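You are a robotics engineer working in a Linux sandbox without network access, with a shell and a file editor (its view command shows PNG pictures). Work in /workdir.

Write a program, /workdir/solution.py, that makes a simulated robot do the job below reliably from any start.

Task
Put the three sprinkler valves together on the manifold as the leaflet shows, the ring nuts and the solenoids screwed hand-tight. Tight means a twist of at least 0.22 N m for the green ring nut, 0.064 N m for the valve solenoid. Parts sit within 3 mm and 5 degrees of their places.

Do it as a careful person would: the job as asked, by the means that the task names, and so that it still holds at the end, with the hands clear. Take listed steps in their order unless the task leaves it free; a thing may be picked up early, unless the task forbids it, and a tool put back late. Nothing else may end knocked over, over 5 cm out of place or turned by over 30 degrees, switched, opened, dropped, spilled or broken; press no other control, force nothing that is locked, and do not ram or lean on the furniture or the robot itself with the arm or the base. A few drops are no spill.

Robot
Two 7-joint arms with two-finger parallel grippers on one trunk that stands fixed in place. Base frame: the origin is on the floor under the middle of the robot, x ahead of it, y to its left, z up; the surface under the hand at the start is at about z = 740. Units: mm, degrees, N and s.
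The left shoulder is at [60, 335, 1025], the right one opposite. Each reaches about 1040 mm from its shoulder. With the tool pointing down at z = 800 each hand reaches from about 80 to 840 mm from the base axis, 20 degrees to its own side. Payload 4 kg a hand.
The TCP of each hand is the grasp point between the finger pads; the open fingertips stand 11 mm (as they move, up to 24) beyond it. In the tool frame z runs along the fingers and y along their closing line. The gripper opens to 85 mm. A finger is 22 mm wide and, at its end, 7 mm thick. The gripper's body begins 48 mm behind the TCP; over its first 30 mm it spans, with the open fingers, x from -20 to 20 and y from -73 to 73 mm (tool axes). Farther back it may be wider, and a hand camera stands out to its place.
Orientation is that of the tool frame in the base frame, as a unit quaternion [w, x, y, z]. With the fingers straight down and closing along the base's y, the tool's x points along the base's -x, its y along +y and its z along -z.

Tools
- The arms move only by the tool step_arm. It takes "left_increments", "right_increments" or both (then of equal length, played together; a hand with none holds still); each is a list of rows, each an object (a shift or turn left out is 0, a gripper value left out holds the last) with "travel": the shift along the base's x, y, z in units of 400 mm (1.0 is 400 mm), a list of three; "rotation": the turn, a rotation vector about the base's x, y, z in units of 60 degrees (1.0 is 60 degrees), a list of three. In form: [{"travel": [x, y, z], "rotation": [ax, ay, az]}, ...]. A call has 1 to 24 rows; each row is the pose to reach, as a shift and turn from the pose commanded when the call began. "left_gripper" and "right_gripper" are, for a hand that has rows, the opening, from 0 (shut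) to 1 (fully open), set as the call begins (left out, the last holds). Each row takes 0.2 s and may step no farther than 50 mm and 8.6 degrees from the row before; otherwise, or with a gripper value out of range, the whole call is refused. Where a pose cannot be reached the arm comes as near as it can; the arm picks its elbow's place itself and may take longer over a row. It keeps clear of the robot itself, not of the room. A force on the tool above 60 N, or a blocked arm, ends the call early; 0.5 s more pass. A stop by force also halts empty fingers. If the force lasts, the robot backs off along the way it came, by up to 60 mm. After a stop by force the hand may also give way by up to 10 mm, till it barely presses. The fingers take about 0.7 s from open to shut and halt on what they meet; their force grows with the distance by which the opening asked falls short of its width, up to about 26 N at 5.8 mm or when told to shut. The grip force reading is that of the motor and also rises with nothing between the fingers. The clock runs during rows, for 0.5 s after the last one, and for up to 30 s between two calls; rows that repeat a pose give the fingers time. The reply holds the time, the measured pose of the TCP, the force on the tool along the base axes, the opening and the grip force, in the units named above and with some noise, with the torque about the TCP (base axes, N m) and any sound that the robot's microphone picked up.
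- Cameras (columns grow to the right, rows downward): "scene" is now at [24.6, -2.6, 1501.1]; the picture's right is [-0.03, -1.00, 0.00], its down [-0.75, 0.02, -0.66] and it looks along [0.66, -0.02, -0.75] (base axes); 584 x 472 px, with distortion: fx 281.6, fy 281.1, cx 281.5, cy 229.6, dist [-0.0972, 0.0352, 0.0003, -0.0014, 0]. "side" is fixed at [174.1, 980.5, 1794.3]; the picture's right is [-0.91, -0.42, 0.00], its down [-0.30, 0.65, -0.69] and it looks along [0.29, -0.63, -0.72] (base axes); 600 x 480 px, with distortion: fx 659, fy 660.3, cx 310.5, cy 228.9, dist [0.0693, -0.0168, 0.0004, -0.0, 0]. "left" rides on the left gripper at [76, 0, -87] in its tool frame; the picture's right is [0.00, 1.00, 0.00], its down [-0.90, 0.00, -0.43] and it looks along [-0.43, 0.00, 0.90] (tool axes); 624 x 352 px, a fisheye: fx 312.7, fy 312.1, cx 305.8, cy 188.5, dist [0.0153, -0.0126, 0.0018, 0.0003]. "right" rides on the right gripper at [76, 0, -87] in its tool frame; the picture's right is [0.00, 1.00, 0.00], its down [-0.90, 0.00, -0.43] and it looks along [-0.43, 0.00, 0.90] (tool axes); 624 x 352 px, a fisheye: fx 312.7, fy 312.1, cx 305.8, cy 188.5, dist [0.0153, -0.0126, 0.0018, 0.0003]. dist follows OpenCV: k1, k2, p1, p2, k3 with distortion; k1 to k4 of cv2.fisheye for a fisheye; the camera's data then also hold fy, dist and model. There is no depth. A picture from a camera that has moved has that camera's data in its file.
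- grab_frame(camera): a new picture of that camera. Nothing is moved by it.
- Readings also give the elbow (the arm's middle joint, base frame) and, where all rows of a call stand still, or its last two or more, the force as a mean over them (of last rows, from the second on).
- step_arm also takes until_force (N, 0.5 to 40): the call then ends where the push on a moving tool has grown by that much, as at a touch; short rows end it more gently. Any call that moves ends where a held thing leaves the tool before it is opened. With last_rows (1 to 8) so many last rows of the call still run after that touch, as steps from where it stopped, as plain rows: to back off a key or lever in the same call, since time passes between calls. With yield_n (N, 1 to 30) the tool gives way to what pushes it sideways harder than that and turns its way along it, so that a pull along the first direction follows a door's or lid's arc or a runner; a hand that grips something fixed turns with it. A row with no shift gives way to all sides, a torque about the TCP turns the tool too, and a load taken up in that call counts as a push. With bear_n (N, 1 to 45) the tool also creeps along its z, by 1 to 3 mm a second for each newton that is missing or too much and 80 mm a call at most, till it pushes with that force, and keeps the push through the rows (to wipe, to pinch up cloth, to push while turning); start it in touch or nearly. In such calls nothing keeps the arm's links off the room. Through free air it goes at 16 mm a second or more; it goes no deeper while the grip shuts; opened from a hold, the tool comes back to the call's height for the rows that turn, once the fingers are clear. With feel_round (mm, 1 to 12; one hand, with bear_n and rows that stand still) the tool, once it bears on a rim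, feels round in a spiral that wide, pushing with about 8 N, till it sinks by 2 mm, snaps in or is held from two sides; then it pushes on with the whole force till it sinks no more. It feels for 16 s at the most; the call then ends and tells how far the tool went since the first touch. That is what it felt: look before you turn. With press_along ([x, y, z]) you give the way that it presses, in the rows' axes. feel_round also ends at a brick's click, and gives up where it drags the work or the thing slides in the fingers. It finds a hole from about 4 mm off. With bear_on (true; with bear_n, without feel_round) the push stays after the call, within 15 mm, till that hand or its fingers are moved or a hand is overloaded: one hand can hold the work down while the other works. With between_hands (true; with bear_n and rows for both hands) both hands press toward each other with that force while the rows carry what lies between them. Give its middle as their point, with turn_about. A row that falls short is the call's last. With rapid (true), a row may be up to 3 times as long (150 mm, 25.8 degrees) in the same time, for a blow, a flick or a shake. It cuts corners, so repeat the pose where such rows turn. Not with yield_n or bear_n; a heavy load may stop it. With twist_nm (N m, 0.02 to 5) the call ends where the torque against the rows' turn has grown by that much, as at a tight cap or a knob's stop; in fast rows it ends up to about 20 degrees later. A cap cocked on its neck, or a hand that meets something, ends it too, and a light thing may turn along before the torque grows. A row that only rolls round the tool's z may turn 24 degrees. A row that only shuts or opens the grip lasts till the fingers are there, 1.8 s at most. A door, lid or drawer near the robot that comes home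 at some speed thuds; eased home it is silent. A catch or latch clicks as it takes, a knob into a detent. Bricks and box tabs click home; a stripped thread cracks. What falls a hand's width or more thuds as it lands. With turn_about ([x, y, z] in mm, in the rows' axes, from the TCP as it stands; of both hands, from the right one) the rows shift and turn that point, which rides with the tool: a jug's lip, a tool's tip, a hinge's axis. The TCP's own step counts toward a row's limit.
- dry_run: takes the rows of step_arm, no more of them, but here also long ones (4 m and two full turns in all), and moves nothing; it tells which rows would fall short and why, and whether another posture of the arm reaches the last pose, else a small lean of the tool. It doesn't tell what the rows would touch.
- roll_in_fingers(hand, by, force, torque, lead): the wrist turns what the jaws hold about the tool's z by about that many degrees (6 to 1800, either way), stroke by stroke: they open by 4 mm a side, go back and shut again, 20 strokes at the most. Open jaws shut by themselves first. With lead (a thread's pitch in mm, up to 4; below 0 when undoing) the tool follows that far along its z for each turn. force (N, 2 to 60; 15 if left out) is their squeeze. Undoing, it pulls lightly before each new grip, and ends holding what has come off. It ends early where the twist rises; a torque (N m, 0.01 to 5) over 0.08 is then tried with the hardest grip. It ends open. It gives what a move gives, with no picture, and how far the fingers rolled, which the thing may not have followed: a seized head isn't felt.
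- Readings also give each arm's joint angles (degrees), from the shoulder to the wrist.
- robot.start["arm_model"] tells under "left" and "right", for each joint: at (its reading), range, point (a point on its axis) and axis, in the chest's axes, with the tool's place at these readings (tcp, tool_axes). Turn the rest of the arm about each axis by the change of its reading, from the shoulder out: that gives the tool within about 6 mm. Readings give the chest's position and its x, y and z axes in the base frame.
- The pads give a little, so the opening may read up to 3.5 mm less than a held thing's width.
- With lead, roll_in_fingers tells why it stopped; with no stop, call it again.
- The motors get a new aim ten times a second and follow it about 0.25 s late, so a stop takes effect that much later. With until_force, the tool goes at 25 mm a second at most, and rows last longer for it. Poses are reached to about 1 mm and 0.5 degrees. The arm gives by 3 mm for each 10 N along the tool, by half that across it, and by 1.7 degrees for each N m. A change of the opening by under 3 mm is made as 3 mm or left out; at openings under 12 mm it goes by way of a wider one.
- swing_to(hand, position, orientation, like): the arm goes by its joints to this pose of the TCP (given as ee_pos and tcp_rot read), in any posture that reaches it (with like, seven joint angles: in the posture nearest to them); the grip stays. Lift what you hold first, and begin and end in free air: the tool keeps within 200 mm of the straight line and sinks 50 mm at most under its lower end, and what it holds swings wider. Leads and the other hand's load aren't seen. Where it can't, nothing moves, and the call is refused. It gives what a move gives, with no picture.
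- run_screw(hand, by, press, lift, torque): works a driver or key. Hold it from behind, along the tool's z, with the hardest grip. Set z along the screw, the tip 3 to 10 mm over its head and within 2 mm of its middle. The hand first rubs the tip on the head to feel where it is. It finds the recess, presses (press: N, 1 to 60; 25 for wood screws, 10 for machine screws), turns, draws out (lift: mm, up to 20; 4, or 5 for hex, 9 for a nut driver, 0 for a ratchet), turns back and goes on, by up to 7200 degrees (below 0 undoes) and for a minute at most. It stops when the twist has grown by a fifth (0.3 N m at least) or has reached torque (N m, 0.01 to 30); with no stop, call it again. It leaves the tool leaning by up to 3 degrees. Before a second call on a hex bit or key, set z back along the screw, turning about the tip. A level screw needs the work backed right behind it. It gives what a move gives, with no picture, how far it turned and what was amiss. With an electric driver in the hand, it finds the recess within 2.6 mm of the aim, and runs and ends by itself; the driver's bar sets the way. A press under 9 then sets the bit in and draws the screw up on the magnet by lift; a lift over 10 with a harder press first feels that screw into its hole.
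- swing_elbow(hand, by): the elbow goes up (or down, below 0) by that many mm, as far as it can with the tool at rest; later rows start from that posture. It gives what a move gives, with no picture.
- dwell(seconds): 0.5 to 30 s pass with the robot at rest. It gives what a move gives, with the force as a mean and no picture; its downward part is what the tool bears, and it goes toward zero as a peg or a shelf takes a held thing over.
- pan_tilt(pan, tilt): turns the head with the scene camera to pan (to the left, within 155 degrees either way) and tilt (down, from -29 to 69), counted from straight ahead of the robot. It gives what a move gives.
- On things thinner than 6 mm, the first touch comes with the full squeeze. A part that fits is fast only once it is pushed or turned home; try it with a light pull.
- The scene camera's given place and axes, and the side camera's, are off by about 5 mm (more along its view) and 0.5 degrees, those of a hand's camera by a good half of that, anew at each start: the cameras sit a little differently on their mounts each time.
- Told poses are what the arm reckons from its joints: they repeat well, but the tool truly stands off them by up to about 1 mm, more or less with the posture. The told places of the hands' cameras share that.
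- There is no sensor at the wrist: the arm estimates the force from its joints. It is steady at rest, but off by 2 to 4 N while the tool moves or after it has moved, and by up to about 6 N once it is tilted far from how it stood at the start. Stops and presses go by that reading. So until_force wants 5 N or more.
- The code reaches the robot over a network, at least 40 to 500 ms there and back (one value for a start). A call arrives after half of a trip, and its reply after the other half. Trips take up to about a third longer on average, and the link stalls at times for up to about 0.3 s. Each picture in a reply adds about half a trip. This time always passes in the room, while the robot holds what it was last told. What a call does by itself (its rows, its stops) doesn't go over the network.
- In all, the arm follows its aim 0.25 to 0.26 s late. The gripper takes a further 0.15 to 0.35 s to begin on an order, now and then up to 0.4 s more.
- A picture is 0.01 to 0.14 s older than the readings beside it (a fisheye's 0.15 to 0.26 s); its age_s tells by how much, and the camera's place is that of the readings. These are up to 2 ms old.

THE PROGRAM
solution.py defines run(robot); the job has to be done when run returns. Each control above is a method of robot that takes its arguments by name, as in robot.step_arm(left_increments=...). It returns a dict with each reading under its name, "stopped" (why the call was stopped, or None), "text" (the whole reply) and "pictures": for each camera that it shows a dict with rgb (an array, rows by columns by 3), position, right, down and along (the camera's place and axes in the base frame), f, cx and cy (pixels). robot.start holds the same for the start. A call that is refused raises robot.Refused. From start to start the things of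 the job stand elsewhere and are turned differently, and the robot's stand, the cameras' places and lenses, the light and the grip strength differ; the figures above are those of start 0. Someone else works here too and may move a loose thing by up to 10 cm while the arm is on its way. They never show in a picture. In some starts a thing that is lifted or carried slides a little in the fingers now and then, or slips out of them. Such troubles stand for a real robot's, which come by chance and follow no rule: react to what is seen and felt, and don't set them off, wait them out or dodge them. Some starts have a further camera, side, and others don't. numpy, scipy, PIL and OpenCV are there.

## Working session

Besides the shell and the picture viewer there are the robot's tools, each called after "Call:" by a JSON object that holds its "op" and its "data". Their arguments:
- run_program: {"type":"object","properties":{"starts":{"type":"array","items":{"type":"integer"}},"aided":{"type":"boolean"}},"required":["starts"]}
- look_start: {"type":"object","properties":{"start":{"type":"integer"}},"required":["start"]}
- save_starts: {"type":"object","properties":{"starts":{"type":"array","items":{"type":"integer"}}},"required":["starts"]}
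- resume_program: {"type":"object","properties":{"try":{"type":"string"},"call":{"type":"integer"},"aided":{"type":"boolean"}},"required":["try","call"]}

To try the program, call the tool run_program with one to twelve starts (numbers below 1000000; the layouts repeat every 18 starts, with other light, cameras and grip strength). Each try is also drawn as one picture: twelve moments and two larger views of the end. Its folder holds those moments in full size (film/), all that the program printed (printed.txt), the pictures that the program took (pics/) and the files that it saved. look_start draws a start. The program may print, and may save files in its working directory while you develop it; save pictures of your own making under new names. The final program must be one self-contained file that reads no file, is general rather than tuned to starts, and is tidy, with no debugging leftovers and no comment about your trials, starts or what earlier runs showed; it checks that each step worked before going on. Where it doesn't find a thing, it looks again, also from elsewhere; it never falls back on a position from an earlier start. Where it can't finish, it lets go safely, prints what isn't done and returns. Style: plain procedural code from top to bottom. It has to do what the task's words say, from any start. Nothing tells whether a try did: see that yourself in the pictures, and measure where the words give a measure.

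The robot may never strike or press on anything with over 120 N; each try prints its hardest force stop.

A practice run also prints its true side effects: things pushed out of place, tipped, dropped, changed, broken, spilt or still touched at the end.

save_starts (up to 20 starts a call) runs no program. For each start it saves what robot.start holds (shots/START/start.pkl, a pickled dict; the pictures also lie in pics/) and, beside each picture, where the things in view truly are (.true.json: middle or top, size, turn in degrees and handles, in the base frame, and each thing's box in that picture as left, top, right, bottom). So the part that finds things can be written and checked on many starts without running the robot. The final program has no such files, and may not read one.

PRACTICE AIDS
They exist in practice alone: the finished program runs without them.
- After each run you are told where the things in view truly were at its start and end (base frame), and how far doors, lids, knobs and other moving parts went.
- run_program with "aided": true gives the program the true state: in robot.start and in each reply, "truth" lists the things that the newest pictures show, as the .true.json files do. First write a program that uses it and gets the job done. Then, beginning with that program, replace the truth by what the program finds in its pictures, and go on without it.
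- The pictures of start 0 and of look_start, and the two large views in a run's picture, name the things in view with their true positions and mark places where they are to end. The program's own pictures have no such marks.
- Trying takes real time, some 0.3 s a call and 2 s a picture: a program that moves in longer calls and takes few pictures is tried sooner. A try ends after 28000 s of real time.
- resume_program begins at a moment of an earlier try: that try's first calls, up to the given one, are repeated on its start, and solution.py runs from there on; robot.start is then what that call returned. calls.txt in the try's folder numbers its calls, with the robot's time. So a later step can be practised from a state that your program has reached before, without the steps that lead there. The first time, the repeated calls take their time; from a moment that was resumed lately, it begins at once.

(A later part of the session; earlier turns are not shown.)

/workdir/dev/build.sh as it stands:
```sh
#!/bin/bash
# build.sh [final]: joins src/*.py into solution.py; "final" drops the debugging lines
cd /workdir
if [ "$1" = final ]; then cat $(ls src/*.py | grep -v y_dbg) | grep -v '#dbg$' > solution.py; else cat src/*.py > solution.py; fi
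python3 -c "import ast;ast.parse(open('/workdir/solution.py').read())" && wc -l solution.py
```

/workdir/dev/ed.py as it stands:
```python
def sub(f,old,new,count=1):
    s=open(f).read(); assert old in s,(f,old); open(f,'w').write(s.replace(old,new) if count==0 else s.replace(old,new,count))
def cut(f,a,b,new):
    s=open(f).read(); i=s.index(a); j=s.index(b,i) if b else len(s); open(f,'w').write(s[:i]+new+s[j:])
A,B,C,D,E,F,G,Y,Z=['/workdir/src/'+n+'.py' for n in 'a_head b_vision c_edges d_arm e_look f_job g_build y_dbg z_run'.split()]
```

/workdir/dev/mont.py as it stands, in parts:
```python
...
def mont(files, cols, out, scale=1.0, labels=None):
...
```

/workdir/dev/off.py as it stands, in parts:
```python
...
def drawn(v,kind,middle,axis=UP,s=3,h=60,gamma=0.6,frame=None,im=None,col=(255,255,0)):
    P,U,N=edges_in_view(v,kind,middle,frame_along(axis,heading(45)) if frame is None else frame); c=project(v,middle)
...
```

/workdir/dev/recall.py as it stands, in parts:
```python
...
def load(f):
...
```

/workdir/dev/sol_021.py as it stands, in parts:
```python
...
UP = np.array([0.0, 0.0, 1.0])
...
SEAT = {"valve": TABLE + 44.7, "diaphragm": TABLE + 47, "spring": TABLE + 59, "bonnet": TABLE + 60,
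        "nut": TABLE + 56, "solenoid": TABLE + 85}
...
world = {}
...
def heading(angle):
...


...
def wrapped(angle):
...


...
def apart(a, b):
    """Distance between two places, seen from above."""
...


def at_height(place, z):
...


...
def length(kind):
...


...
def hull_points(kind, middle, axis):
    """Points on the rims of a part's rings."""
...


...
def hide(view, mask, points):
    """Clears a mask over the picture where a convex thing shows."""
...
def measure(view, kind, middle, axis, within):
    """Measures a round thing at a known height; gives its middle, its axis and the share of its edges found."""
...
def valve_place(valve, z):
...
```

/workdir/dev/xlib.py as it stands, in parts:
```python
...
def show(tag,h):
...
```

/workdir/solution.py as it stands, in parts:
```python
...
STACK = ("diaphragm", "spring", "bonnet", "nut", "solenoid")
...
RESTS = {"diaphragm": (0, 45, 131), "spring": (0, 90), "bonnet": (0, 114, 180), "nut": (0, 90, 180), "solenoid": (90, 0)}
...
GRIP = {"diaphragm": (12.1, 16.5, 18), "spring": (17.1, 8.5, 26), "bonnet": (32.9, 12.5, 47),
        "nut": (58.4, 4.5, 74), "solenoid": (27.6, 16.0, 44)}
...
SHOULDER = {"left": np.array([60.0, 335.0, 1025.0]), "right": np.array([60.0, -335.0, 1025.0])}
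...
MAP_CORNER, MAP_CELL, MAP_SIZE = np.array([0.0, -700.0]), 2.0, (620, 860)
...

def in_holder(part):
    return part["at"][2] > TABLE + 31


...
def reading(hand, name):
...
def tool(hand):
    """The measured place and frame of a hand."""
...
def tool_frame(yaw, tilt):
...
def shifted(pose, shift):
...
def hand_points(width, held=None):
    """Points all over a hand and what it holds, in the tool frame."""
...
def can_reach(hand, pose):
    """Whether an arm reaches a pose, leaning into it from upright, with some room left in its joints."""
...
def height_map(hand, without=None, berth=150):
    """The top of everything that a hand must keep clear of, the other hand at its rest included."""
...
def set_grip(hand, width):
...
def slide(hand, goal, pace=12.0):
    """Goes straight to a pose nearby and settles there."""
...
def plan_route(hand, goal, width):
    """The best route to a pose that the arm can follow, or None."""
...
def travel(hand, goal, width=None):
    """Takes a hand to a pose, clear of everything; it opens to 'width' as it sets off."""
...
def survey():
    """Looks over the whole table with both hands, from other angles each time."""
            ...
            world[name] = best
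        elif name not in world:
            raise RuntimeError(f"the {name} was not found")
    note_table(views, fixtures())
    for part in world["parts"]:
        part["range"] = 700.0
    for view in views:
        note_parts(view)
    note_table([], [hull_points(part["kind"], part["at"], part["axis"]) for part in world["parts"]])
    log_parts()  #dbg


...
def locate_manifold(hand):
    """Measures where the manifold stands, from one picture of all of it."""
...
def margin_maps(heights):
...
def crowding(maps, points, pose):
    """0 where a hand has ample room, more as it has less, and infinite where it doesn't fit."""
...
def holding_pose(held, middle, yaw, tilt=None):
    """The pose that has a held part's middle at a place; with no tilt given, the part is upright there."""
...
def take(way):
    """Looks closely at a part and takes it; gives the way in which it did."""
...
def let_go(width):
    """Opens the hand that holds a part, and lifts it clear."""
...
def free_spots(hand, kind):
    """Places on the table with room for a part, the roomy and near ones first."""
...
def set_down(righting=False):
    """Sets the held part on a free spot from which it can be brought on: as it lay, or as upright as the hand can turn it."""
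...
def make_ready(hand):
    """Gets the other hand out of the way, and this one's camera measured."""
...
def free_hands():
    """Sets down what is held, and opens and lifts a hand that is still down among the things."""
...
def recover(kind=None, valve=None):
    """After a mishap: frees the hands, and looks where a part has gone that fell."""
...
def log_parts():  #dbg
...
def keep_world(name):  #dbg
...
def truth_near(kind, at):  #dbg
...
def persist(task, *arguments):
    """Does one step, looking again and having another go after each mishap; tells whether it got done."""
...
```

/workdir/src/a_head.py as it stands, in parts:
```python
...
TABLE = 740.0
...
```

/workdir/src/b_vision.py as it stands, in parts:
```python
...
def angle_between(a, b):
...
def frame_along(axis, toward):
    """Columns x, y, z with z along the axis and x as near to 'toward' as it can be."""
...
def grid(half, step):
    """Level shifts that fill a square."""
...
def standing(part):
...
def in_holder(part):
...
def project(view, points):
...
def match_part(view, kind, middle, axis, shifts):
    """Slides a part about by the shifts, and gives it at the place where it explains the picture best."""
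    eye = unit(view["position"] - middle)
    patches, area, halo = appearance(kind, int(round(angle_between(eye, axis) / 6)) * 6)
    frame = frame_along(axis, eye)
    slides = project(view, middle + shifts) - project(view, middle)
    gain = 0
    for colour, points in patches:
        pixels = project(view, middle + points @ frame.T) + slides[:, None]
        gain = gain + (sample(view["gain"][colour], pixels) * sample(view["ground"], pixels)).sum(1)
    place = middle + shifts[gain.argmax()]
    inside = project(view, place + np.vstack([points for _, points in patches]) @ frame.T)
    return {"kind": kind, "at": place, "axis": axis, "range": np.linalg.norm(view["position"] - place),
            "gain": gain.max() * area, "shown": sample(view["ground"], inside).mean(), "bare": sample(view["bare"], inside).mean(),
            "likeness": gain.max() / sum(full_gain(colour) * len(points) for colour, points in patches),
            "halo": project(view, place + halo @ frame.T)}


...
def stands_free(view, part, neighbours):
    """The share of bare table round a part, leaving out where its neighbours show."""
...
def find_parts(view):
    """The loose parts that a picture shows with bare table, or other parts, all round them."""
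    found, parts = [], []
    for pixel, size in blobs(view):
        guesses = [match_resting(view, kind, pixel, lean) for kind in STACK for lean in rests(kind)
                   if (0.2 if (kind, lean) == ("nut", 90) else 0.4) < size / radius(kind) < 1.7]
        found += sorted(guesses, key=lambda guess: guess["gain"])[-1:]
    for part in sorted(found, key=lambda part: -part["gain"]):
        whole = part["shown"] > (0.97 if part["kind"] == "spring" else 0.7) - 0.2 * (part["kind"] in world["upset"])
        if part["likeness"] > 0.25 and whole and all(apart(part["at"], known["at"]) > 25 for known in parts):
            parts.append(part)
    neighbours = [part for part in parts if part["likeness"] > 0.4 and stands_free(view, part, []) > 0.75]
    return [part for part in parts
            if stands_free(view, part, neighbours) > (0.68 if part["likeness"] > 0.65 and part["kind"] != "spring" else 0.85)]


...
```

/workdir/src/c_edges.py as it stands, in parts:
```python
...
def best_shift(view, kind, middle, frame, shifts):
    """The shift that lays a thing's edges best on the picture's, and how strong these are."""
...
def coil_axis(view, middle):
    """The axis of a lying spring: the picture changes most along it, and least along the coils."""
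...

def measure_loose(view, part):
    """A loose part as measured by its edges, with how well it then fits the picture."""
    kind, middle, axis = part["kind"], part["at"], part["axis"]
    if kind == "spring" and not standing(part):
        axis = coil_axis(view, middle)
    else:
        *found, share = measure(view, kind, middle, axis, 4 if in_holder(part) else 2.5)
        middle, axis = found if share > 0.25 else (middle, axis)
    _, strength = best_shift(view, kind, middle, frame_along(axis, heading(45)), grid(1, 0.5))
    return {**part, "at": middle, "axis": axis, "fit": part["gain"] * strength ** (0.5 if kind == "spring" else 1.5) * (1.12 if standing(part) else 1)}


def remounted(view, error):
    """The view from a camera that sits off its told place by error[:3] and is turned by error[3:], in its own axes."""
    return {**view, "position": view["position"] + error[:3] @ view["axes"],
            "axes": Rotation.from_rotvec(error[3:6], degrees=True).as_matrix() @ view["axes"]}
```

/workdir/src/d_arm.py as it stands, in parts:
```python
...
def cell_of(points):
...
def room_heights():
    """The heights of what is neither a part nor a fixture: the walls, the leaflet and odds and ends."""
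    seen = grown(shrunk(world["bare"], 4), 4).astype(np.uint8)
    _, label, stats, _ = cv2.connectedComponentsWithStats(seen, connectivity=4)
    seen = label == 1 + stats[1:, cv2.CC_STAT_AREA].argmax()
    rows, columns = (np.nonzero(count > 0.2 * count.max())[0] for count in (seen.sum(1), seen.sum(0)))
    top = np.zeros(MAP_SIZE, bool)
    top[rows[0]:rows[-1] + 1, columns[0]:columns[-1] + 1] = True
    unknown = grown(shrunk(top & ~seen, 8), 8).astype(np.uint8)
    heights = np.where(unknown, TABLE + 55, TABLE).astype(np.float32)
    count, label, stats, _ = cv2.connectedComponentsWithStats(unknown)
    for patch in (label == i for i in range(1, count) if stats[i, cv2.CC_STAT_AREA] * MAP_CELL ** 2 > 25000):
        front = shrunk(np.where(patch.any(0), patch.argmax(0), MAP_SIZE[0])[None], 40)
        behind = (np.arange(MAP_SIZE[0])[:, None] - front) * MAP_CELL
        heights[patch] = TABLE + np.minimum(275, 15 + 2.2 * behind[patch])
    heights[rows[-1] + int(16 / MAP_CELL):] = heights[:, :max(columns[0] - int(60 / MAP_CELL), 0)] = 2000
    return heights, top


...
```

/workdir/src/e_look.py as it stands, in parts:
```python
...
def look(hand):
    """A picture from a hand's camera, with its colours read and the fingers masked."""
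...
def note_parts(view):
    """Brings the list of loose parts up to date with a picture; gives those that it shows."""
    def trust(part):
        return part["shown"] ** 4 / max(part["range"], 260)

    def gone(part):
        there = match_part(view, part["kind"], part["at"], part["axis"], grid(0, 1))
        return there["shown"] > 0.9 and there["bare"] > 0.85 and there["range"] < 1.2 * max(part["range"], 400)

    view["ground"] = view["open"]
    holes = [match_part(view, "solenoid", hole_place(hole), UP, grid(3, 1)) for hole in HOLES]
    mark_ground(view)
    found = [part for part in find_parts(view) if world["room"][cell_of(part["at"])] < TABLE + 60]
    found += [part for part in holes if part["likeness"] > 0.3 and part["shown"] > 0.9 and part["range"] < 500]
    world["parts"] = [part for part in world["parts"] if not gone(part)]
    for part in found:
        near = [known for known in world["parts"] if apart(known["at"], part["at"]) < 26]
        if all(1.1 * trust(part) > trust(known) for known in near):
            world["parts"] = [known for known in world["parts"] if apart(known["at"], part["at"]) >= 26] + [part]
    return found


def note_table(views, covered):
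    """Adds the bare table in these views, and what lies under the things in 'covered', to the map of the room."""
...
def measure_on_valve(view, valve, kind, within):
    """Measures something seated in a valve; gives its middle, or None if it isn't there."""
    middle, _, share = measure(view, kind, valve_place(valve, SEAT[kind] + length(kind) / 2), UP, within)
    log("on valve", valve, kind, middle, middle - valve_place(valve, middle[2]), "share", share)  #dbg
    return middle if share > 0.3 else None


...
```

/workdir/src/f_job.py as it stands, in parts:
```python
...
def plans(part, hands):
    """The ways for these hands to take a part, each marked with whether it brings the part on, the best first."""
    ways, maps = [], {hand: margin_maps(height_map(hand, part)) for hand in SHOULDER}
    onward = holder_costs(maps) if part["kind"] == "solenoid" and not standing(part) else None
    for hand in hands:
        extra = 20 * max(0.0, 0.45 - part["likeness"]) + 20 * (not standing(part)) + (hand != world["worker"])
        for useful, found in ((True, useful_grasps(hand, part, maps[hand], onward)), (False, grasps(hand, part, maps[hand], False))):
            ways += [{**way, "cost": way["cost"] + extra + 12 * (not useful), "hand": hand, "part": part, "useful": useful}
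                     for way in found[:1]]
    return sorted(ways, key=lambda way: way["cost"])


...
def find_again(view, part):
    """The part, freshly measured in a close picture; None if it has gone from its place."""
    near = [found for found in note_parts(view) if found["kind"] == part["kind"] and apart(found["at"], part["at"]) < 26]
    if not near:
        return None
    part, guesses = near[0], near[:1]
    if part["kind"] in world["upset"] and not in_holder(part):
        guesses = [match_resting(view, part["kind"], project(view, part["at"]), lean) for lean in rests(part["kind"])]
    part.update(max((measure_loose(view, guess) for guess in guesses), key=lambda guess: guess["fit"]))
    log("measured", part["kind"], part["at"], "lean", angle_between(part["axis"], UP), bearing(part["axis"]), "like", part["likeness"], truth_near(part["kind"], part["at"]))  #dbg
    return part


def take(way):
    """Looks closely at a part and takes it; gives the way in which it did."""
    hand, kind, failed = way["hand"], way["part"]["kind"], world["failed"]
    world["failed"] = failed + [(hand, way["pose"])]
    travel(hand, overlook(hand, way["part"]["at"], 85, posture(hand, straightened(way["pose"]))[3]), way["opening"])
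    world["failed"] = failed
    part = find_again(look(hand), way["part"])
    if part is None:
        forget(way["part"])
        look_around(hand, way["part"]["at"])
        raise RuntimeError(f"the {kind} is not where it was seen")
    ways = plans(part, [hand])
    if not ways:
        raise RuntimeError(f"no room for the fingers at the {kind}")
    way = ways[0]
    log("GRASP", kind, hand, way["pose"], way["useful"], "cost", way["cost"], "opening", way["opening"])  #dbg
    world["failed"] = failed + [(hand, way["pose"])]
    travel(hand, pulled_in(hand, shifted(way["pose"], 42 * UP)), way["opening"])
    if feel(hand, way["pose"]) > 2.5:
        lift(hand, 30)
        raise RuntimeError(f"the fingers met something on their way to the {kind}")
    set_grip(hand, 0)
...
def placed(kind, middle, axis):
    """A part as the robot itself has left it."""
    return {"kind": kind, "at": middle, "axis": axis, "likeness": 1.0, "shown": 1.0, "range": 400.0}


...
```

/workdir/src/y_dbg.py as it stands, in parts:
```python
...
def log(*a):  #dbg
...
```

View /workdir/dev/m1.png

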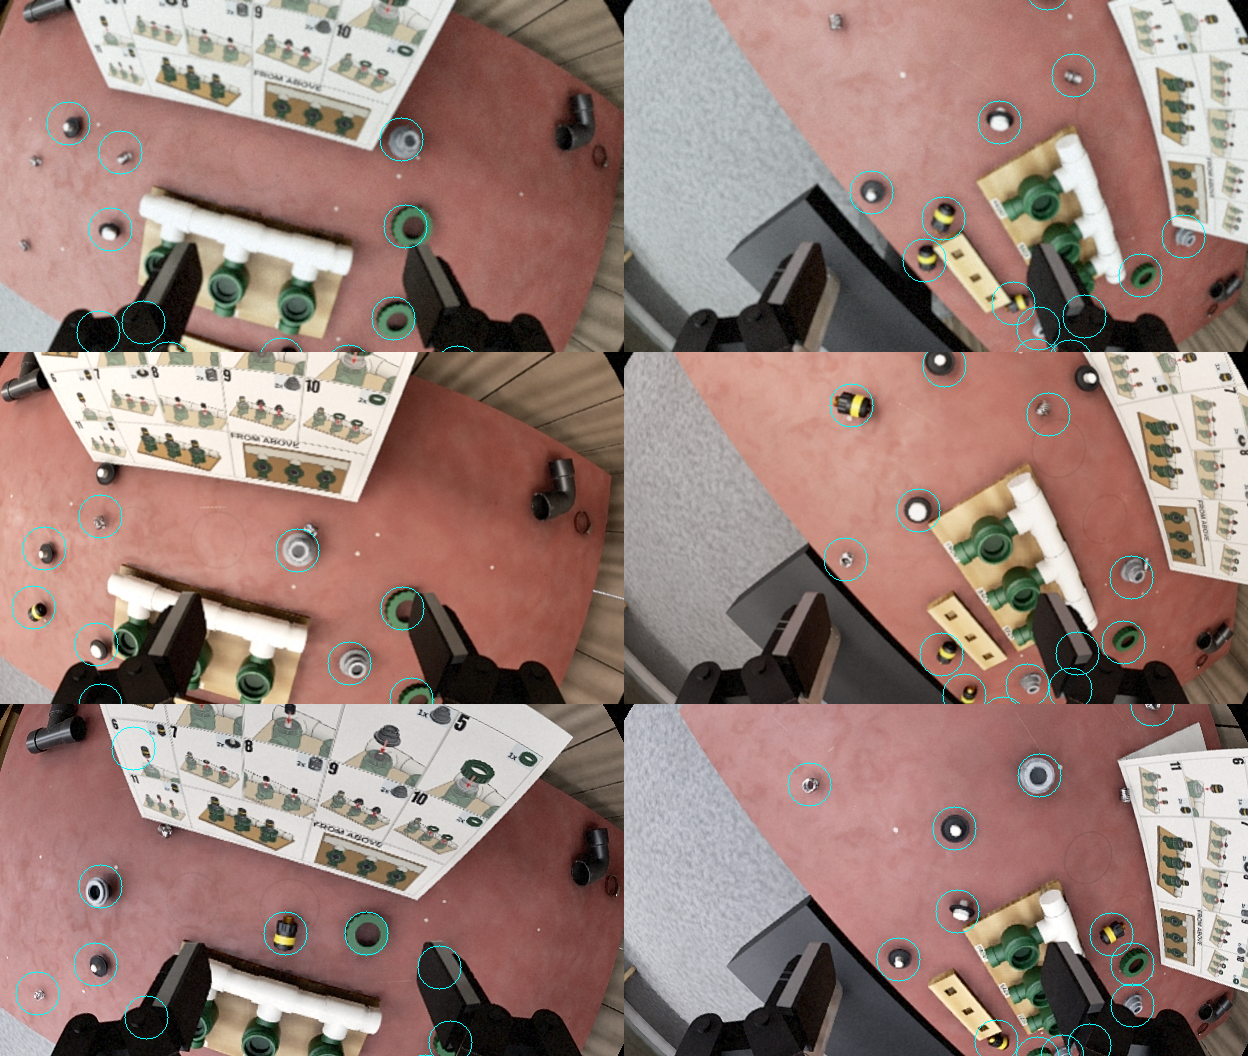

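```bash
cd /workdir && grep -h " measured " runs/018*/log.txt runs/021*/log.txt runs/022*/log.txt | awk '{for(i=1;i<=NF;i++) if($i=="share") print $3, $(i+1), $(i+3)}' | sort -k1,1 -k2,2n | awk '{n[$1]++; if(n[$1]<=5) s[$1]=s[$1]" "$2"/"$3} END{for(k in n) print k,n[k],s[k]}'; cat > dev/valve1.py <<'EOF'
exec(open('/workdir/dev/ups.py').read().split("\nif __name__")[0])
old={}; exec(open('/workdir/dev/sol_021.py').read(),old)
R=collections.defaultdict(list); ims=[]
for run in sys.argv[1:]:
    for f in sorted(glob.glob(f'runs/{run}/view*.pkl')):
        d=pickle.load(open(f,'rb')); h=d['world']['held']
        if not h or h['kind'] not in ('diaphragm','bonnet') or not d['truth']: continue
        v=load(f); world.update(v['world'])
        M=[t for t in v['truth'] if 'manif' in t['name']][0]
        k=min(range(3),key=lambda k:apart(valve_place(k,0),v['tool'][0])); c=valve_place(k,SEAT['valve']+length('valve')/2)
        hide(v,'open',hull_points(h['kind'],v['tool'][0]+v['tool'][1]@h['at'],UP))
        true=at_height(M['centre'],c[2])-14.3*heading(M['yaw']+90 if abs(wrapped(M['yaw']-world['manifold']['yaw']))<90 else M['yaw']-90)+(k-1)*95*heading(world['manifold']['yaw'])
        a=measure(v,'valve',c,UP,10); b=old['measure'](v,'valve',c,UP,10)
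        R[h['kind']].append((round(apart(a[0],true),1),round(apart(b[0],true),1),round(apart(a[0],b[0]),1),round(a[2],2)))
        if apart(a[0],b[0])>1 or apart(a[0],true)>2.2: ims+=[drawn(v,'valve',a[0],s=1.6,h=62),drawn(v,'valve',b[0],s=1.6,h=62)]
for k,r in R.items(): print(k,len(r),[tuple(map(float,x)) for x in sorted(r,key=lambda x:-max(x[:3]))[:8]])
if ims: mont(ims[:18],6,'dev/m1.png',1)
EOF
python3 dev/valve1.py $(cd runs; ls -d 021* 018*)
```

```text
solenoid 84  0.51/0.64 0.53/0.57 0.53/0.68 0.53/0.85 0.54/0.70
nut 67  0.40/0.74 0.43/0.76 0.45/0.70 0.45/0.76 0.46/0.75
spring 52  0.42/1.28 0.43/1.07 0.43/1.12 0.43/1.26 0.44/0.93
diaphragm 54  0.73/1.07 0.78/1.05 0.79/0.96 0.85/1.01 0.86/1.07
bonnet 60  0.60/0.86 0.62/0.78 0.62/0.95 0.63/0.82 0.64/0.90
diaphragm 36 [(4.4, 4.4, 0.0, 0.58), (4.1, 4.1, 0.0, 0.59), (3.8, 3.8, 0.0, 0.51), (3.6, 3.6, 0.0, 0.57), (2.8, 2.8, 0.0, 0.6), (2.6, 2.6, 0.0, 0.54), (2.6, 2.6, 0.0, 0.65), (2.6, 2.6, 0.0, 0.58)]
bonnet 34 [(4.6, 4.6, 0.0, 0.53), (3.7, 3.7, 0.0, 0.47), (3.6, 3.6, 0.0, 0.48), (3.6, 3.6, 0.0, 0.53), (3.1, 3.1, 0.0, 0.58), (2.9, 2.9, 0.0, 0.49), (2.6, 2.6, 0.0, 0.54), (2.5, 2.5, 0.0, 0.53)]
```

```bash
cd /workdir && cat > /tmp/p8.py <<'EOF'
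exec(open('/workdir/dev/ed.py').read())
sub(B,'''    return [part for part in parts
            if stands_free(view, part, neighbours) > (0.68 if part["likeness"] > 0.65 and part["kind"] != "spring" else 0.85)]''',
'''    parts = [{**part, "free": stands_free(view, part, neighbours)} for part in parts]
    return [part for part in parts if part["free"] > (0.68 if part["likeness"] > 0.65 and part["kind"] != "spring" else 0.85)]''')
sub(B,'''            "halo": project(view, place + halo @ frame.T)}''','''            "halo": project(view, place + halo @ frame.T), "free": 1.0}''')
sub(F,'''"likeness": 1.0, "shown": 1.0, "range": 400.0}''','''"likeness": 1.0, "shown": 1.0, "free": 1.0, "range": 400.0}''')
sub(F,'''        extra = 20 * max(0.0, 0.45 - part["likeness"]) + 20 * (not standing(part)) + (hand != world["worker"])
''','''        doubt = 20 * max(0.0, 0.45 - part["likeness"]) + 14 * (part["free"] < 0.85)
        extra = doubt + 20 * (not standing(part)) + (hand != world["worker"])
''')
cut(C,'def measure_loose(view, part):','def remounted','''def measure_loose(view, part):
    """A loose part as measured by its edges, with how well it then fits the picture; 0 where they don't show."""
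    kind, middle, axis, share = part["kind"], part["at"], part["axis"], 1.0
    if kind == "spring" and not standing(part):
        axis = coil_axis(view, middle)
    else:
        middle, axis, share = measure(view, kind, middle, axis, 4 if in_holder(part) else 2.5)
    _, strength = best_shift(view, kind, middle, frame_along(axis, heading(45)), grid(1, 0.5))
    fit = part["gain"] * strength ** (0.5 if kind == "spring" else 1.5) * (1.12 if standing(part) else 1)
    log("  guess", kind, middle, "lean", angle_between(axis, UP), "share", share, "fit", float(fit))  #dbg
    return {**part, "at": middle, "axis": axis, "fit": fit if share > 0.3 else 0.0}


''')
sub(F,'''    part.update(max((measure_loose(view, guess) for guess in guesses), key=lambda guess: guess["fit"]))
''','''    best = max((measure_loose(view, guess) for guess in guesses), key=lambda guess: guess["fit"])
    if best["fit"] <= 0:
        return None
    part.update(best)
''')
sub(F,'''    world["failed"] = failed
    part = find_again(look(hand), way["part"])
''','''    part = find_again(look(hand), way["part"])
''')
sub(F,'''    ways = plans(part, [hand])
    if not ways:
        raise''','''    world["failed"] = failed
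    ways = plans(part, [hand])
    if not ways:
        raise''')
sub(D,'''        heights[patch] = TABLE + np.minimum(275, 15 + 2.2 * behind[patch])
''','''        heights[patch], top[patch] = TABLE + np.minimum(275, 15 + 2.2 * behind[patch]), False
''')
sub(E,'''    found = [part for part in find_parts(view) if world["room"][cell_of(part["at"])] < TABLE + 60]
''','''    found = find_parts(view)
    if world["upset"]:
        for part in found:
            hide(view, "ground", hull_points(part["kind"], part["at"], part["axis"]))
        found += [{**part, "free": 0.7} for part in find_parts(view)
                  if part["kind"] in world["upset"] and all(apart(part["at"], known["at"]) > 26 for known in found)]
    found = [part for part in found if world["room"][cell_of(part["at"])] < TABLE + 60]
''')
sub(E,'return middle if share > 0.3 else None','return middle if share > 0.25 else None')
EOF
python3 /tmp/p8.py && bash dev/build.sh && cat > dev/resurvey.py <<'EOF'
exec(open('/workdir/dev/ups.py').read().split("\nif __name__")[0])
ims=[]
for s in (72,73,77,79):
    world.clear(); world.update(pickle.load(open(f'/workdir/runs/022_start{s}/world_end.pkl','rb'))); world['parts']=[]; world['upset']=set(sys.argv[1].split())
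    note_table([],[])
    V=[load(f) for f in sorted(glob.glob(f'/workdir/runs/022_start{s}/view*.pkl'))[-6:]]
    for v in V: note_parts(v)
    print(s,' | '.join(f"{p['kind'][:3]} {p['at'][0]:.0f},{p['at'][1]:.0f} {angle_between(p['axis'],UP):.0f} l{p['likeness']:.1f}"+('?' if p['free']<.85 else '') for p in sorted(world['parts'],key=lambda p:p['kind']) if p['kind'] in world['upset']))
    for v in V[-3::2]:
        im=pic(v,mask=False); ims.append(im)
        for p in world['parts']: cv2.putText(im,p['kind'][0]+p['kind'][1],tuple(int(x)+9 for x in project(v,p['at'])),0,0.5,(255,255,0),1)
mont(ims,2,'/workdir/dev/m1.png',0.8)
EOF
python3 dev/resurvey.py "spring diaphragm bonnet"
```

```text
1638 solution.py
72 bon 390,-133 114 l0.9 | bon 345,-155 114 l0.9 | bon 890,559 180 l0.6 | bon 431,307 0 l1.0 | dia 942,-418 131 l0.8? | dia 693,309 0 l0.7 | dia 696,573 0 l0.7 | dia 498,417 45 l0.7 | spr 534,226 90 l0.5 | spr 744,453 0 l1.2 | spr 624,313 0 l1.4
73 bon 384,-210 0 l1.1 | bon 715,21 0 l0.9 | bon 362,-11 0 l1.0 | bon 895,-324 114 l0.7? | dia 613,534 0 l0.8 | dia 267,414 0 l0.7 | dia 473,415 131 l0.7 | spr 529,611 90 l0.3 | spr 591,413 90 l0.5 | spr 363,634 90 l0.3
77 bon 460,23 0 l1.0 | bon 339,-4 0 l0.9 | bon 600,138 0 l0.9 | dia 632,460 0 l0.8 | dia 478,567 0 l0.8 | dia 350,422 131 l0.7 | spr 216,414 0 l1.5 | spr 562,461 90 l0.4
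79 bon 366,-130 0 l1.1 | bon 555,-77 0 l1.0 | bon 542,444 0 l1.1 | dia 413,439 0 l1.0 | dia 233,310 0 l0.8 | dia 362,334 131 l0.6 | spr 650,353 90 l0.9 | spr 764,454 0 l1.6 | spr 290,595 0 l1.2
```

```bash
cd /workdir && cat > /tmp/p9.py <<'EOF'
exec(open('/workdir/dev/ed.py').read())
sub(E,'''    found = [part for part in found if world["room"][cell_of(part["at"])] < TABLE + 60]
''','''    found = [part for part in found if world["room"][cell_of(part["at"])] < TABLE + (30 if fallen(part) else 60)]
''')
sub(B,'''def in_holder(part):''','''def fallen(part):
    return abs(angle_between(part["axis"], UP) - RESTS[part["kind"]][0]) > 10 and not in_holder(part)


def in_holder(part):''')
sub(E,'''for part in world["parts"]])
    log_parts()''','''for part in world["parts"] if part["free"] > 0.85])
    log_parts()''')
EOF
python3 /tmp/p9.py && cat > dev/h_tip.py <<'EOF'


def tip(part, rng):
    global grasp_options
    hand, kind, normal = "left", part["kind"], grasp_options
    grasp_options = lambda p, useful: [(rng.uniform(), yaw, t, 0) for t in (33, -45) for yaw in range(0, 360, 20)] if useful else []
    try:
        ways = plans(part, [hand])
        if not ways or ways[0]["cost"] > 4: return
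        take(ways[0])
    finally:
        grasp_options = normal
    held = world["held"]
    h = rng.choice([4, 25, 45])
    tilt = (-62 - h / 4 if held["tilt"] > 0 else 40 + h / 4)
    maps, points = margin_maps(height_map(hand)), hand_points(held["width"] + 16)
    height = TABLE + h - np.min((hand_points(held["width"], held) - held["at"]) @ tool_frame(0, tilt)[2])
    for spot in free_spots(hand, "nut"):
        for yaw in range(0, 360, 30):
            pose = holding_pose(held, at_height(spot, height), yaw, tilt)
            if can_reach(hand, pose) and crowding(maps, points, shifted(pose, -(h - 1) * UP)) == 0 and plan_route(hand, shifted(pose, 20 * UP), 0):
                travel(hand, shifted(pose, 20 * UP)); slide(hand, pose)
                world["held"], world["lost"] = None, {**held, "place": tool(hand)[0]}
                set_grip(hand, held["width"] + 16)
                recover(kind, 0)
                log("TIPPED", kind, h, truth_near(kind, spot))
                return
    set_down()


def run_down(hand, kind):
    let_go(GRIP[kind][2])
    world["tight"] += [("nut", v) for v in range(3)]


_check_seat = check_seat
def check_seat(hand, valve, kind):
    if kind != "nut": return _check_seat(hand, valve, kind)
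    world["built"][valve] = 4
    return True


def run(robot):
    world.clear()
    world.update({"robot": robot, "reply": robot.start, "mount": {}, "table colour": {}, "parts": [], "held": None, "lost": None,
                  "built": [0, 0, 0], "tight": [], "bare": np.zeros(MAP_SIZE, bool), "surveys": 0, "failed": [], "upset": set()})
    rng = np.random.default_rng(int(abs(reading("left", "ee_pos")[0]) * 10))
    survey()
    keep_world("world_0")
    hand = world["worker"] = "left"
    make_ready(hand)
    locate_manifold(hand)
    for kind in STACK[:4]:
        for at in sorted((p["at"] for p in world["parts"] if p["kind"] == kind), key=lambda at: abs(apart(at, SHOULDER[hand]) - 480))[:2]:
            try:
                tip(min(world["parts"], key=lambda p: apart(p["at"], at)), rng)
            except (RuntimeError, robot.Refused) as e:
                log("HARNESS", e); free_hands()
    log_parts()
    keep_world("world_tipped")
    for kind in STACK[:4]:
        for valve in range(3):
            if not persist(build, kind, valve):
                print("gave up", kind, valve)
                world["built"][valve] = STACK.index(kind) + 1
    print(world["built"])
EOF
cat src/*.py dev/h_tip.py > solution.py; python3 -m pyflakes solution.py | head -5
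```

```text
python3.13: No module named pyflakes
```

Call:
{"op": "run_program", "data": {"starts": [74,76,78,82], "aided": true}}

```text
start 74: the program ran to its end; ended at 3524 s after 2166 calls; force stops 0; side effects: none; picture: runs/023_start74/film.png
truly, at the start (base frame, mm): sprinkler manifold middle [510.0, 94.0, 773.0], turned 87.0 degrees; valve diaphragm middle [415.0, 415.0, 753.0], turned 96.0 degrees; valve spring middle [421.0, 532.0, 749.0], turned 119.0 degrees; valve bonnet middle [403.0, -203.0, 756.0], turned 70.0 degrees; valve diaphragm middle [332.0, 266.0, 753.0], turned 168.0 degrees; valve spring middle [482.0, 300.0, 749.0], turned 53.0 degrees; valve bonnet middle [375.0, -87.0, 756.0], turned 175.0 degrees; valve diaphragm middle [586.0, 436.0, 753.0], turned -168.0 degrees; valve spring middle [443.0, 315.0, 749.0], turned 84.0 degrees; valve bonnet middle [654.0, -77.0, 756.0], turned -61.0 degrees; green ring nut middle [410.0, -293.0, 749.0], turned 84.0 degrees; valve solenoid middle [400.0, 353.0, 754.0], turned -25.0 degrees; green ring nut middle [572.0, -199.0, 749.0], turned 87.0 degrees; valve solenoid middle [346.0, 173.0, 754.0], turned 61.0 degrees; green ring nut middle [698.0, -228.0, 749.0], turned -97.0 degrees; valve solenoid middle [649.0, 24.0, 754.0], turned -166.0 degrees
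truly, at the end (base frame, mm): sprinkler manifold middle [510.0, 94.0, 773.0], turned 87.0 degrees; valve diaphragm middle [415.0, 415.0, 753.0], turned 96.0 degrees; valve spring middle [520.0, -1.0, 793.0], turned 53.0 degrees; valve bonnet middle [403.0, -203.0, 756.0], turned 70.0 degrees; valve diaphragm middle [332.0, 266.0, 753.0], turned 168.0 degrees; valve spring middle [531.0, 600.0, 749.0], turned -4.0 degrees; valve bonnet middle [377.0, -508.0, 758.0], turned 172.0 degrees; valve diaphragm middle [632.0, 428.0, 753.0], turned -134.0 degrees; valve spring middle [409.0, 242.0, 749.0], turned 82.0 degrees; valve bonnet middle [654.0, -77.0, 756.0], turned -61.0 degrees; green ring nut middle [540.0, 190.0, 808.0], turned -146.0 degrees; valve solenoid middle [400.0, 353.0, 754.0], turned -25.0 degrees; green ring nut middle [525.0, 94.0, 801.0], turned -140.0 degrees; valve solenoid middle [346.0, 173.0, 754.0], turned 61.0 degrees; green ring nut middle [361.0, -125.0, 749.0], turned -82.0 degrees; valve solenoid middle [649.0, 24.0, 754.0], turned -166.0 degrees
Mishap: the diaphragm is not where it was seen
Mishap: the diaphragm is not where it was seen
Mishap: the diaphragm is not where it was seen
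Mishap: the diaphragm is not where it was seen
Mishap: the diaphragm is not where it was seen
gave up diaphragm 0
Mishap: the diaphragm is not where it was seen
Mishap: the diaphragm is not where it was seen
Mishap: no clear way for the left hand
Mishap: no clear way for the left hand
Mishap: no clear way for the left hand
gave up diaphragm 1
Mishap: the diaphragm is not where it was seen
Mishap: the diaphragm is not where it was seen
Mishap: the diaphragm is not where it was seen
Mishap: the diaphragm is not where it was seen
Mishap: the diaphragm is not where it was seen
gave up diaphragm 2
Mishap: the spring is not where it was seen
Mishap: no clear way for the left hand
Mishap: no clear way for the left hand
Mishap: the spring is not where it was seen
Mishap: the spring is not where it was seen
Mishap: the spring is not where it was seen
gave up spring 1
Mishap: the spring is not where it was seen
Mishap: the spring is not where it was seen
Mishap: the spring is not where it was seen
Mishap: the spring is not where it was seen
Mishap: the spring is not where it was seen
gave up spring 2
Mishap: the bonnet is not where it was seen
Mishap: no clear way for the left hand
Mishap: no clear way for the left hand
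Mishap: the bonnet is not where it was seen
Mishap: the bonnet is not where it was seen
gave up bonnet 0
Mishap: no clear way for the left hand
Mishap: no clear way for the left hand
Mishap: the bonnet is not where it was seen
Mishap: the bonnet is not where it was seen
Mishap: the bonnet is not where it was seen
gave up bonnet 1
Mishap: the bonnet is not where it was seen
Mishap: no clear way for the left hand
Mishap: the bonnet is not where it was seen
Mishap: no clear way for the left hand
Mishap: the bonnet is not where it was seen
gave up bonnet 2
Mishap: no clear way for the left hand
Mishap: the nut is not where it was seen
Mishap: no clear way for the left hand
Mishap: the nut is not where it was seen
Mishap: the nut is not where it was seen
gave up nut 0
Mishap: the nut is not where it was seen
Mishap: the nut is not where it was seen
Mishap: the nut is not where it was seen
Mishap: the nut is not where it was seen
Mishap: no clear way for the left hand
Mishap: the nut is not where it was seen
Mishap: the nut is not where it was seen
Mishap: no clear way for the left hand
[4, 4, 4]

start 76: the program ran to its end; ended at 3733 s after 2187 calls; force stops 0; side effects: none; picture: runs/023_start76/film.png
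truly, at the start (base frame, mm): sprinkler manifold middle [530.0, 150.0, 773.0], turned -90.0 degrees; valve diaphragm middle [411.0, 351.0, 753.0], turned -89.0 degrees; valve spring middle [678.0, 221.0, 749.0], turned 70.0 degrees; valve bonnet middle [460.0, -55.0, 756.0], turned 112.0 degrees; valve diaphragm middle [600.0, 394.0, 753.0], turned 80.0 degrees; valve spring middle [328.0, 302.0, 749.0], turned 48.0 degrees; valve bonnet middle [342.0, -4.0, 756.0], turned 137.0 degrees; valve diaphragm middle [748.0, 500.0, 753.0], turned -134.0 degrees; valve spring middle [658.0, 325.0, 749.0], turned 4.0 degrees; valve bonnet middle [645.0, -42.0, 756.0], turned -176.0 degrees; green ring nut middle [337.0, -228.0, 749.0], turned -113.0 degrees; valve solenoid middle [409.0, 503.0, 754.0], turned 171.0 degrees; green ring nut middle [463.0, -251.0, 749.0], turned 140.0 degrees; valve solenoid middle [425.0, 83.0, 754.0], turned -12.0 degrees; green ring nut middle [567.0, -136.0, 749.0], turned -138.0 degrees; valve solenoid middle [474.0, -147.0, 754.0], turned -43.0 degrees
truly, at the end (base frame, mm): sprinkler manifold middle [531.0, 150.0, 773.0], turned -90.0 degrees; valve diaphragm middle [530.0, 387.0, 753.0], turned -87.0 degrees; valve spring middle [678.0, 221.0, 749.0], turned 70.0 degrees; valve bonnet middle [517.0, 245.0, 816.0], turned 158.0 degrees; valve diaphragm middle [690.0, 438.0, 753.0], turned 82.0 degrees; valve spring middle [359.0, -124.0, 749.0], turned 19.0 degrees; valve bonnet middle [597.0, 481.0, 756.0], turned -100.0 degrees; valve diaphragm middle [748.0, 500.0, 753.0], turned -134.0 degrees; valve spring middle [548.0, 562.0, 749.0], turned -168.0 degrees; valve bonnet middle [645.0, -42.0, 756.0], turned -176.0 degrees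; green ring nut middle [516.0, 149.0, 801.0], turned 48.0 degrees; valve solenoid middle [409.0, 503.0, 754.0], turned 171.0 degrees; green ring nut middle [516.0, 245.0, 812.0], turned -146.0 degrees; valve solenoid middle [425.0, 83.0, 754.0], turned -12.0 degrees; green ring nut middle [579.0, -201.0, 770.0], turned 120.0 degrees; valve solenoid middle [474.0, -147.0, 754.0], turned -43.0 degrees
Mishap: the diaphragm is not where it was seen
Mishap: the diaphragm is not where it was seen
Mishap: the diaphragm is not where it was seen
Mishap: the diaphragm is not where it was seen
Mishap: the diaphragm is not where it was seen
gave up diaphragm 0
Mishap: the diaphragm is not where it was seen
Mishap: the diaphragm is not where it was seen
Mishap: the diaphragm is not where it was seen
Mishap: the diaphragm is not where it was seen
Mishap: the diaphragm is not where it was seen
gave up diaphragm 1
Mishap: the diaphragm is not where it was seen
Mishap: the diaphragm is not where it was seen
Mishap: the diaphragm is not where it was seen
Mishap: the diaphragm is not where it was seen
Mishap: the diaphragm is not where it was seen
gave up diaphragm 2
Mishap: the spring is not where it was seen
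Mishap: the spring is not where it was seen
Mishap: the spring is not where it was seen
Mishap: the spring is not where it was seen
Mishap: the fingers missed the spring
gave up spring 0
Mishap: the spring is not where it was seen
Mishap: the spring is not where it was seen
Mishap: the spring is not where it was seen
Mishap: the spring is not where it was seen
Mishap: the spring is not where it was seen
gave up spring 1
Mishap: the spring is not where it was seen
Mishap: the spring is not where it was seen
Mishap: the spring is not where it was seen
Mishap: the spring is not where it was seen
Mishap: the spring is not where it was seen
gave up spring 2
Mishap: the bonnet is not where it was seen
Mishap: the bonnet is not where it was seen
Mishap: the bonnet is not where it was seen
Mishap: the bonnet is not where it was seen
Mishap: the bonnet is not where it was seen
Mishap: the bonnet is not where it was seen
Mishap: the bonnet is not where it was seen
Mishap: the bonnet is not where it was seen
Mishap: the bonnet is not where it was seen
gave up bonnet 1
Mishap: the bonnet is not where it was seen
Mishap: the bonnet is not where it was seen
Mishap: the bonnet is not where it was seen
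Mishap: the bonnet is not where it was seen
Mishap: the bonnet is not where it was seen
gave up bonnet 2
Mishap: the nut is not where it was seen
Mishap: the nut is not where it was seen
Mishap: the nut is not where it was seen
Mishap: the nut is not where it was seen
Mishap: the nut is not where it was seen
Mishap: the nut is not where it was seen
gave up nut 2
[4, 4, 4]

start 78: the program ran to its end; ended at 4387 s after 2460 calls; force stops 0; side effects: none; picture: runs/023_start78/film.png
truly, at the start (base frame, mm): sprinkler manifold middle [607.0, 245.0, 773.0], turned 77.0 degrees; valve diaphragm middle [633.0, 593.0, 753.0], turned 66.0 degrees; valve spring middle [460.0, 600.0, 749.0], turned 164.0 degrees; valve bonnet middle [552.0, 4.0, 756.0], turned 92.0 degrees; valve diaphragm middle [457.0, 461.0, 753.0], turned -170.0 degrees; valve spring middle [724.0, 503.0, 749.0], turned -124.0 degrees; valve bonnet middle [646.0, 3.0, 756.0], turned -59.0 degrees; valve diaphragm middle [550.0, 487.0, 753.0], turned -98.0 degrees; valve spring middle [697.0, 461.0, 749.0], turned 39.0 degrees; valve bonnet middle [391.0, 77.0, 756.0], turned -54.0 degrees; green ring nut middle [472.0, -12.0, 749.0], turned -63.0 degrees; valve solenoid middle [380.0, 416.0, 754.0], turned 14.0 degrees; green ring nut middle [516.0, -179.0, 749.0], turned -22.0 degrees; valve solenoid middle [404.0, 580.0, 754.0], turned -46.0 degrees; green ring nut middle [620.0, -89.0, 749.0], turned 77.0 degrees; valve solenoid middle [351.0, 290.0, 754.0], turned 178.0 degrees
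truly, at the end (base frame, mm): sprinkler manifold middle [607.0, 245.0, 773.0], turned 77.0 degrees; valve diaphragm middle [633.0, 593.0, 753.0], turned 66.0 degrees; valve spring middle [508.0, 595.0, 749.0], turned 39.0 degrees; valve bonnet middle [552.0, 4.0, 756.0], turned 92.0 degrees; valve diaphragm middle [457.0, 461.0, 753.0], turned -170.0 degrees; valve spring middle [409.0, 94.0, 749.0], turned -146.0 degrees; valve bonnet middle [409.0, -123.0, 756.0], turned -57.0 degrees; valve diaphragm middle [593.0, 471.0, 753.0], turned -131.0 degrees; valve spring middle [720.0, 500.0, 749.0], turned 38.0 degrees; valve bonnet middle [435.0, -2.0, 756.0], turned 102.0 degrees; green ring nut middle [521.0, -95.0, 769.0], turned -58.0 degrees; valve solenoid middle [380.0, 416.0, 754.0], turned 14.0 degrees; green ring nut middle [643.0, 335.0, 812.0], turned -55.0 degrees; valve solenoid middle [404.0, 580.0, 754.0], turned -46.0 degrees; green ring nut middle [602.0, 151.0, 807.0], turned 16.0 degrees; valve solenoid middle [351.0, 290.0, 754.0], turned 178.0 degrees
not where it was seen
gave up diaphragm 0
Mishap: the diaphragm is not where it was seen
Mishap: the diaphragm is not where it was seen
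Mishap: the diaphragm is not where it was seen
Mishap: the diaphragm is not where it was seen
Mishap: the diaphragm is not where it was seen
gave up diaphragm 1
Mishap: the diaphragm is not where it was seen
Mishap: the diaphragm is not where it was seen
Mishap: the diaphragm is not where it was seen
Mishap: the diaphragm is not where it was seen
Mishap: the diaphragm is not where it was seen
gave up diaphragm 2
Mishap: the spring does not go into its place
Mishap: the spring is not where it was seen
Mishap: the spring does not go into its place
Mishap: the spring does not go into its place
Mishap: the spring is not where it was seen
gave up spring 0
Mishap: the spring is not where it was seen
Mishap: the spring is not where it was seen
Mishap: the spring is not where it was seen
Mishap: the spring is not where it was seen
Mishap: the spring is not where it was seen
gave up spring 1
Mishap: the spring is not where it was seen
Mishap: the spring is not where it was seen
Mishap: the spring is not where it was seen
Mishap: the spring is not where it was seen
Mishap: the spring is not where it was seen
gave up spring 2
Mishap: the bonnet is not where it was seen
Mishap: the bonnet is not where it was seen
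Mishap: the bonnet is not where it was seen
Mishap: the bonnet is not where it was seen
Mishap: the bonnet is not where it was seen
gave up bonnet 0
Mishap: the bonnet is not where it was seen
Mishap: the bonnet is not where it was seen
Mishap: the bonnet is not where it was seen
Mishap: the bonnet is not where it was seen
Mishap: the bonnet is not where it was seen
gave up bonnet 1
Mishap: the bonnet is not where it was seen
Mishap: the bonnet is not where it was seen
Mishap: the bonnet is not where it was seen
Mishap: the bonnet is not where it was seen
Mishap: the bonnet is not where it was seen
gave up bonnet 2
Mishap: the nut is not where it was seen
Mishap: the nut does not go into its place
Mishap: the nut is not where it was seen
Mishap: the nut is not where it was seen
Mishap: the nut does not go into its place
Mishap: the nut is not where it was seen
Mishap: the nut is not where it was seen
Mishap: the nut is not where it was seen
Mishap: the nut is not where it was seen
gave up nut 1
Mishap: the nut is not where it was seen
Mishap: the nut is not where it was seen
Mishap: the nut is not where it was seen
[4, 4, 4]

start 82: the program ran to its end; ended at 3888 s after 2415 calls; force stops 0; side effects: none; picture: runs/023_start82/film.png
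truly, at the start (base frame, mm): sprinkler manifold middle [499.0, 110.0, 773.0], turned -92.0 degrees; valve diaphragm middle [300.0, 178.0, 753.0], turned 156.0 degrees; valve spring middle [501.0, 479.0, 749.0], turned 47.0 degrees; valve bonnet middle [370.0, -81.0, 756.0], turned 92.0 degrees; valve diaphragm middle [345.0, 366.0, 753.0], turned 79.0 degrees; valve spring middle [552.0, 363.0, 749.0], turned 133.0 degrees; valve bonnet middle [581.0, -270.0, 756.0], turned 39.0 degrees; valve diaphragm middle [581.0, 459.0, 753.0], turned 120.0 degrees; valve spring middle [628.0, 215.0, 749.0], turned -112.0 degrees; valve bonnet middle [576.0, -130.0, 756.0], turned 33.0 degrees; green ring nut middle [366.0, -299.0, 749.0], turned 36.0 degrees; valve solenoid middle [315.0, 295.0, 754.0], turned -102.0 degrees; green ring nut middle [443.0, -165.0, 749.0], turned -116.0 degrees; valve solenoid middle [607.0, 318.0, 754.0], turned 109.0 degrees; green ring nut middle [763.0, -143.0, 749.0], turned -158.0 degrees; valve solenoid middle [300.0, 11.0, 754.0], turned 122.0 degrees
truly, at the end (base frame, mm): sprinkler manifold middle [499.0, 110.0, 773.0], turned -92.0 degrees; valve diaphragm middle [300.0, 178.0, 753.0], turned 156.0 degrees; valve spring middle [501.0, 479.0, 749.0], turned 47.0 degrees; valve bonnet middle [618.0, 589.0, 758.0], turned -6.0 degrees; valve diaphragm middle [345.0, 366.0, 753.0], turned 79.0 degrees; valve spring middle [515.0, 591.0, 749.0], turned -90.0 degrees; valve bonnet middle [432.0, -244.0, 756.0], turned 39.0 degrees; valve diaphragm middle [622.0, 440.0, 753.0], turned -59.0 degrees; valve spring middle [628.0, 215.0, 749.0], turned -112.0 degrees; valve bonnet middle [576.0, -130.0, 756.0], turned 33.0 degrees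; green ring nut middle [507.0, -81.0, 749.0], turned 2.0 degrees; valve solenoid middle [315.0, 295.0, 754.0], turned -102.0 degrees; green ring nut middle [566.0, -295.0, 769.0], turned 180.0 degrees; valve solenoid middle [607.0, 318.0, 754.0], turned 109.0 degrees; green ring nut middle [489.0, 206.0, 807.0], turned 140.0 degrees; valve solenoid middle [300.0, 11.0, 754.0], turned 122.0 degrees
eft hand
Mishap: no clear way for the left hand
Mishap: the diaphragm is not where it was seen
gave up diaphragm 0
Mishap: no clear way for the left hand
Mishap: the diaphragm is not where it was seen
Mishap: no clear way for the left hand
Mishap: the diaphragm is not where it was seen
Mishap: the diaphragm is not where it was seen
gave up diaphragm 1
Mishap: the diaphragm is not where it was seen
Mishap: the diaphragm is not where it was seen
Mishap: the diaphragm is not where it was seen
Mishap: the diaphragm is not where it was seen
Mishap: the diaphragm is not where it was seen
gave up diaphragm 2
Mishap: the spring is not where it was seen
Mishap: the fingers missed the spring
Mishap: the spring is not where it was seen
Mishap: the spring is not where it was seen
Mishap: the spring is not where it was seen
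gave up spring 0
Mishap: no clear way for the left hand
Mishap: the spring is not where it was seen
Mishap: the spring is not where it was seen
Mishap: no clear way for the left hand
Mishap: the spring is not where it was seen
gave up spring 1
Mishap: the spring is not where it was seen
Mishap: the spring is not where it was seen
Mishap: no clear way for the left hand
Mishap: the spring is not where it was seen
Mishap: no clear way for the left hand
gave up spring 2
Mishap: the bonnet is not where it was seen
Mishap: the bonnet is not where it was seen
Mishap: the bonnet is not where it was seen
Mishap: no clear way for the left hand
Mishap: the bonnet is not where it was seen
gave up bonnet 0
Mishap: the bonnet is not where it was seen
Mishap: no clear way for the left hand
Mishap: the bonnet is not where it was seen
Mishap: the bonnet is not where it was seen
Mishap: the bonnet is not where it was seen
gave up bonnet 1
Mishap: the bonnet is not where it was seen
Mishap: the bonnet is not where it was seen
Mishap: no clear way for the left hand
Mishap: the bonnet is not where it was seen
Mishap: the bonnet is not where it was seen
gave up bonnet 2
Mishap: the nut is not where it was seen
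Mishap: the nut is not where it was seen
Mishap: the nut is not where it was seen
Mishap: the nut is not where it was seen
Mishap: no clear way for the left hand
Mishap: the nut is not where it was seen
Mishap: no clear way for the left hand
Mishap: the nut is not where it was seen
Mishap: the nut is not where it was seen
gave up nut 1
Mishap: the nut is not where it was seen
Mishap: the nut is not where it was seen
Mishap: no clear way for the left hand
[4, 4, 4]
```

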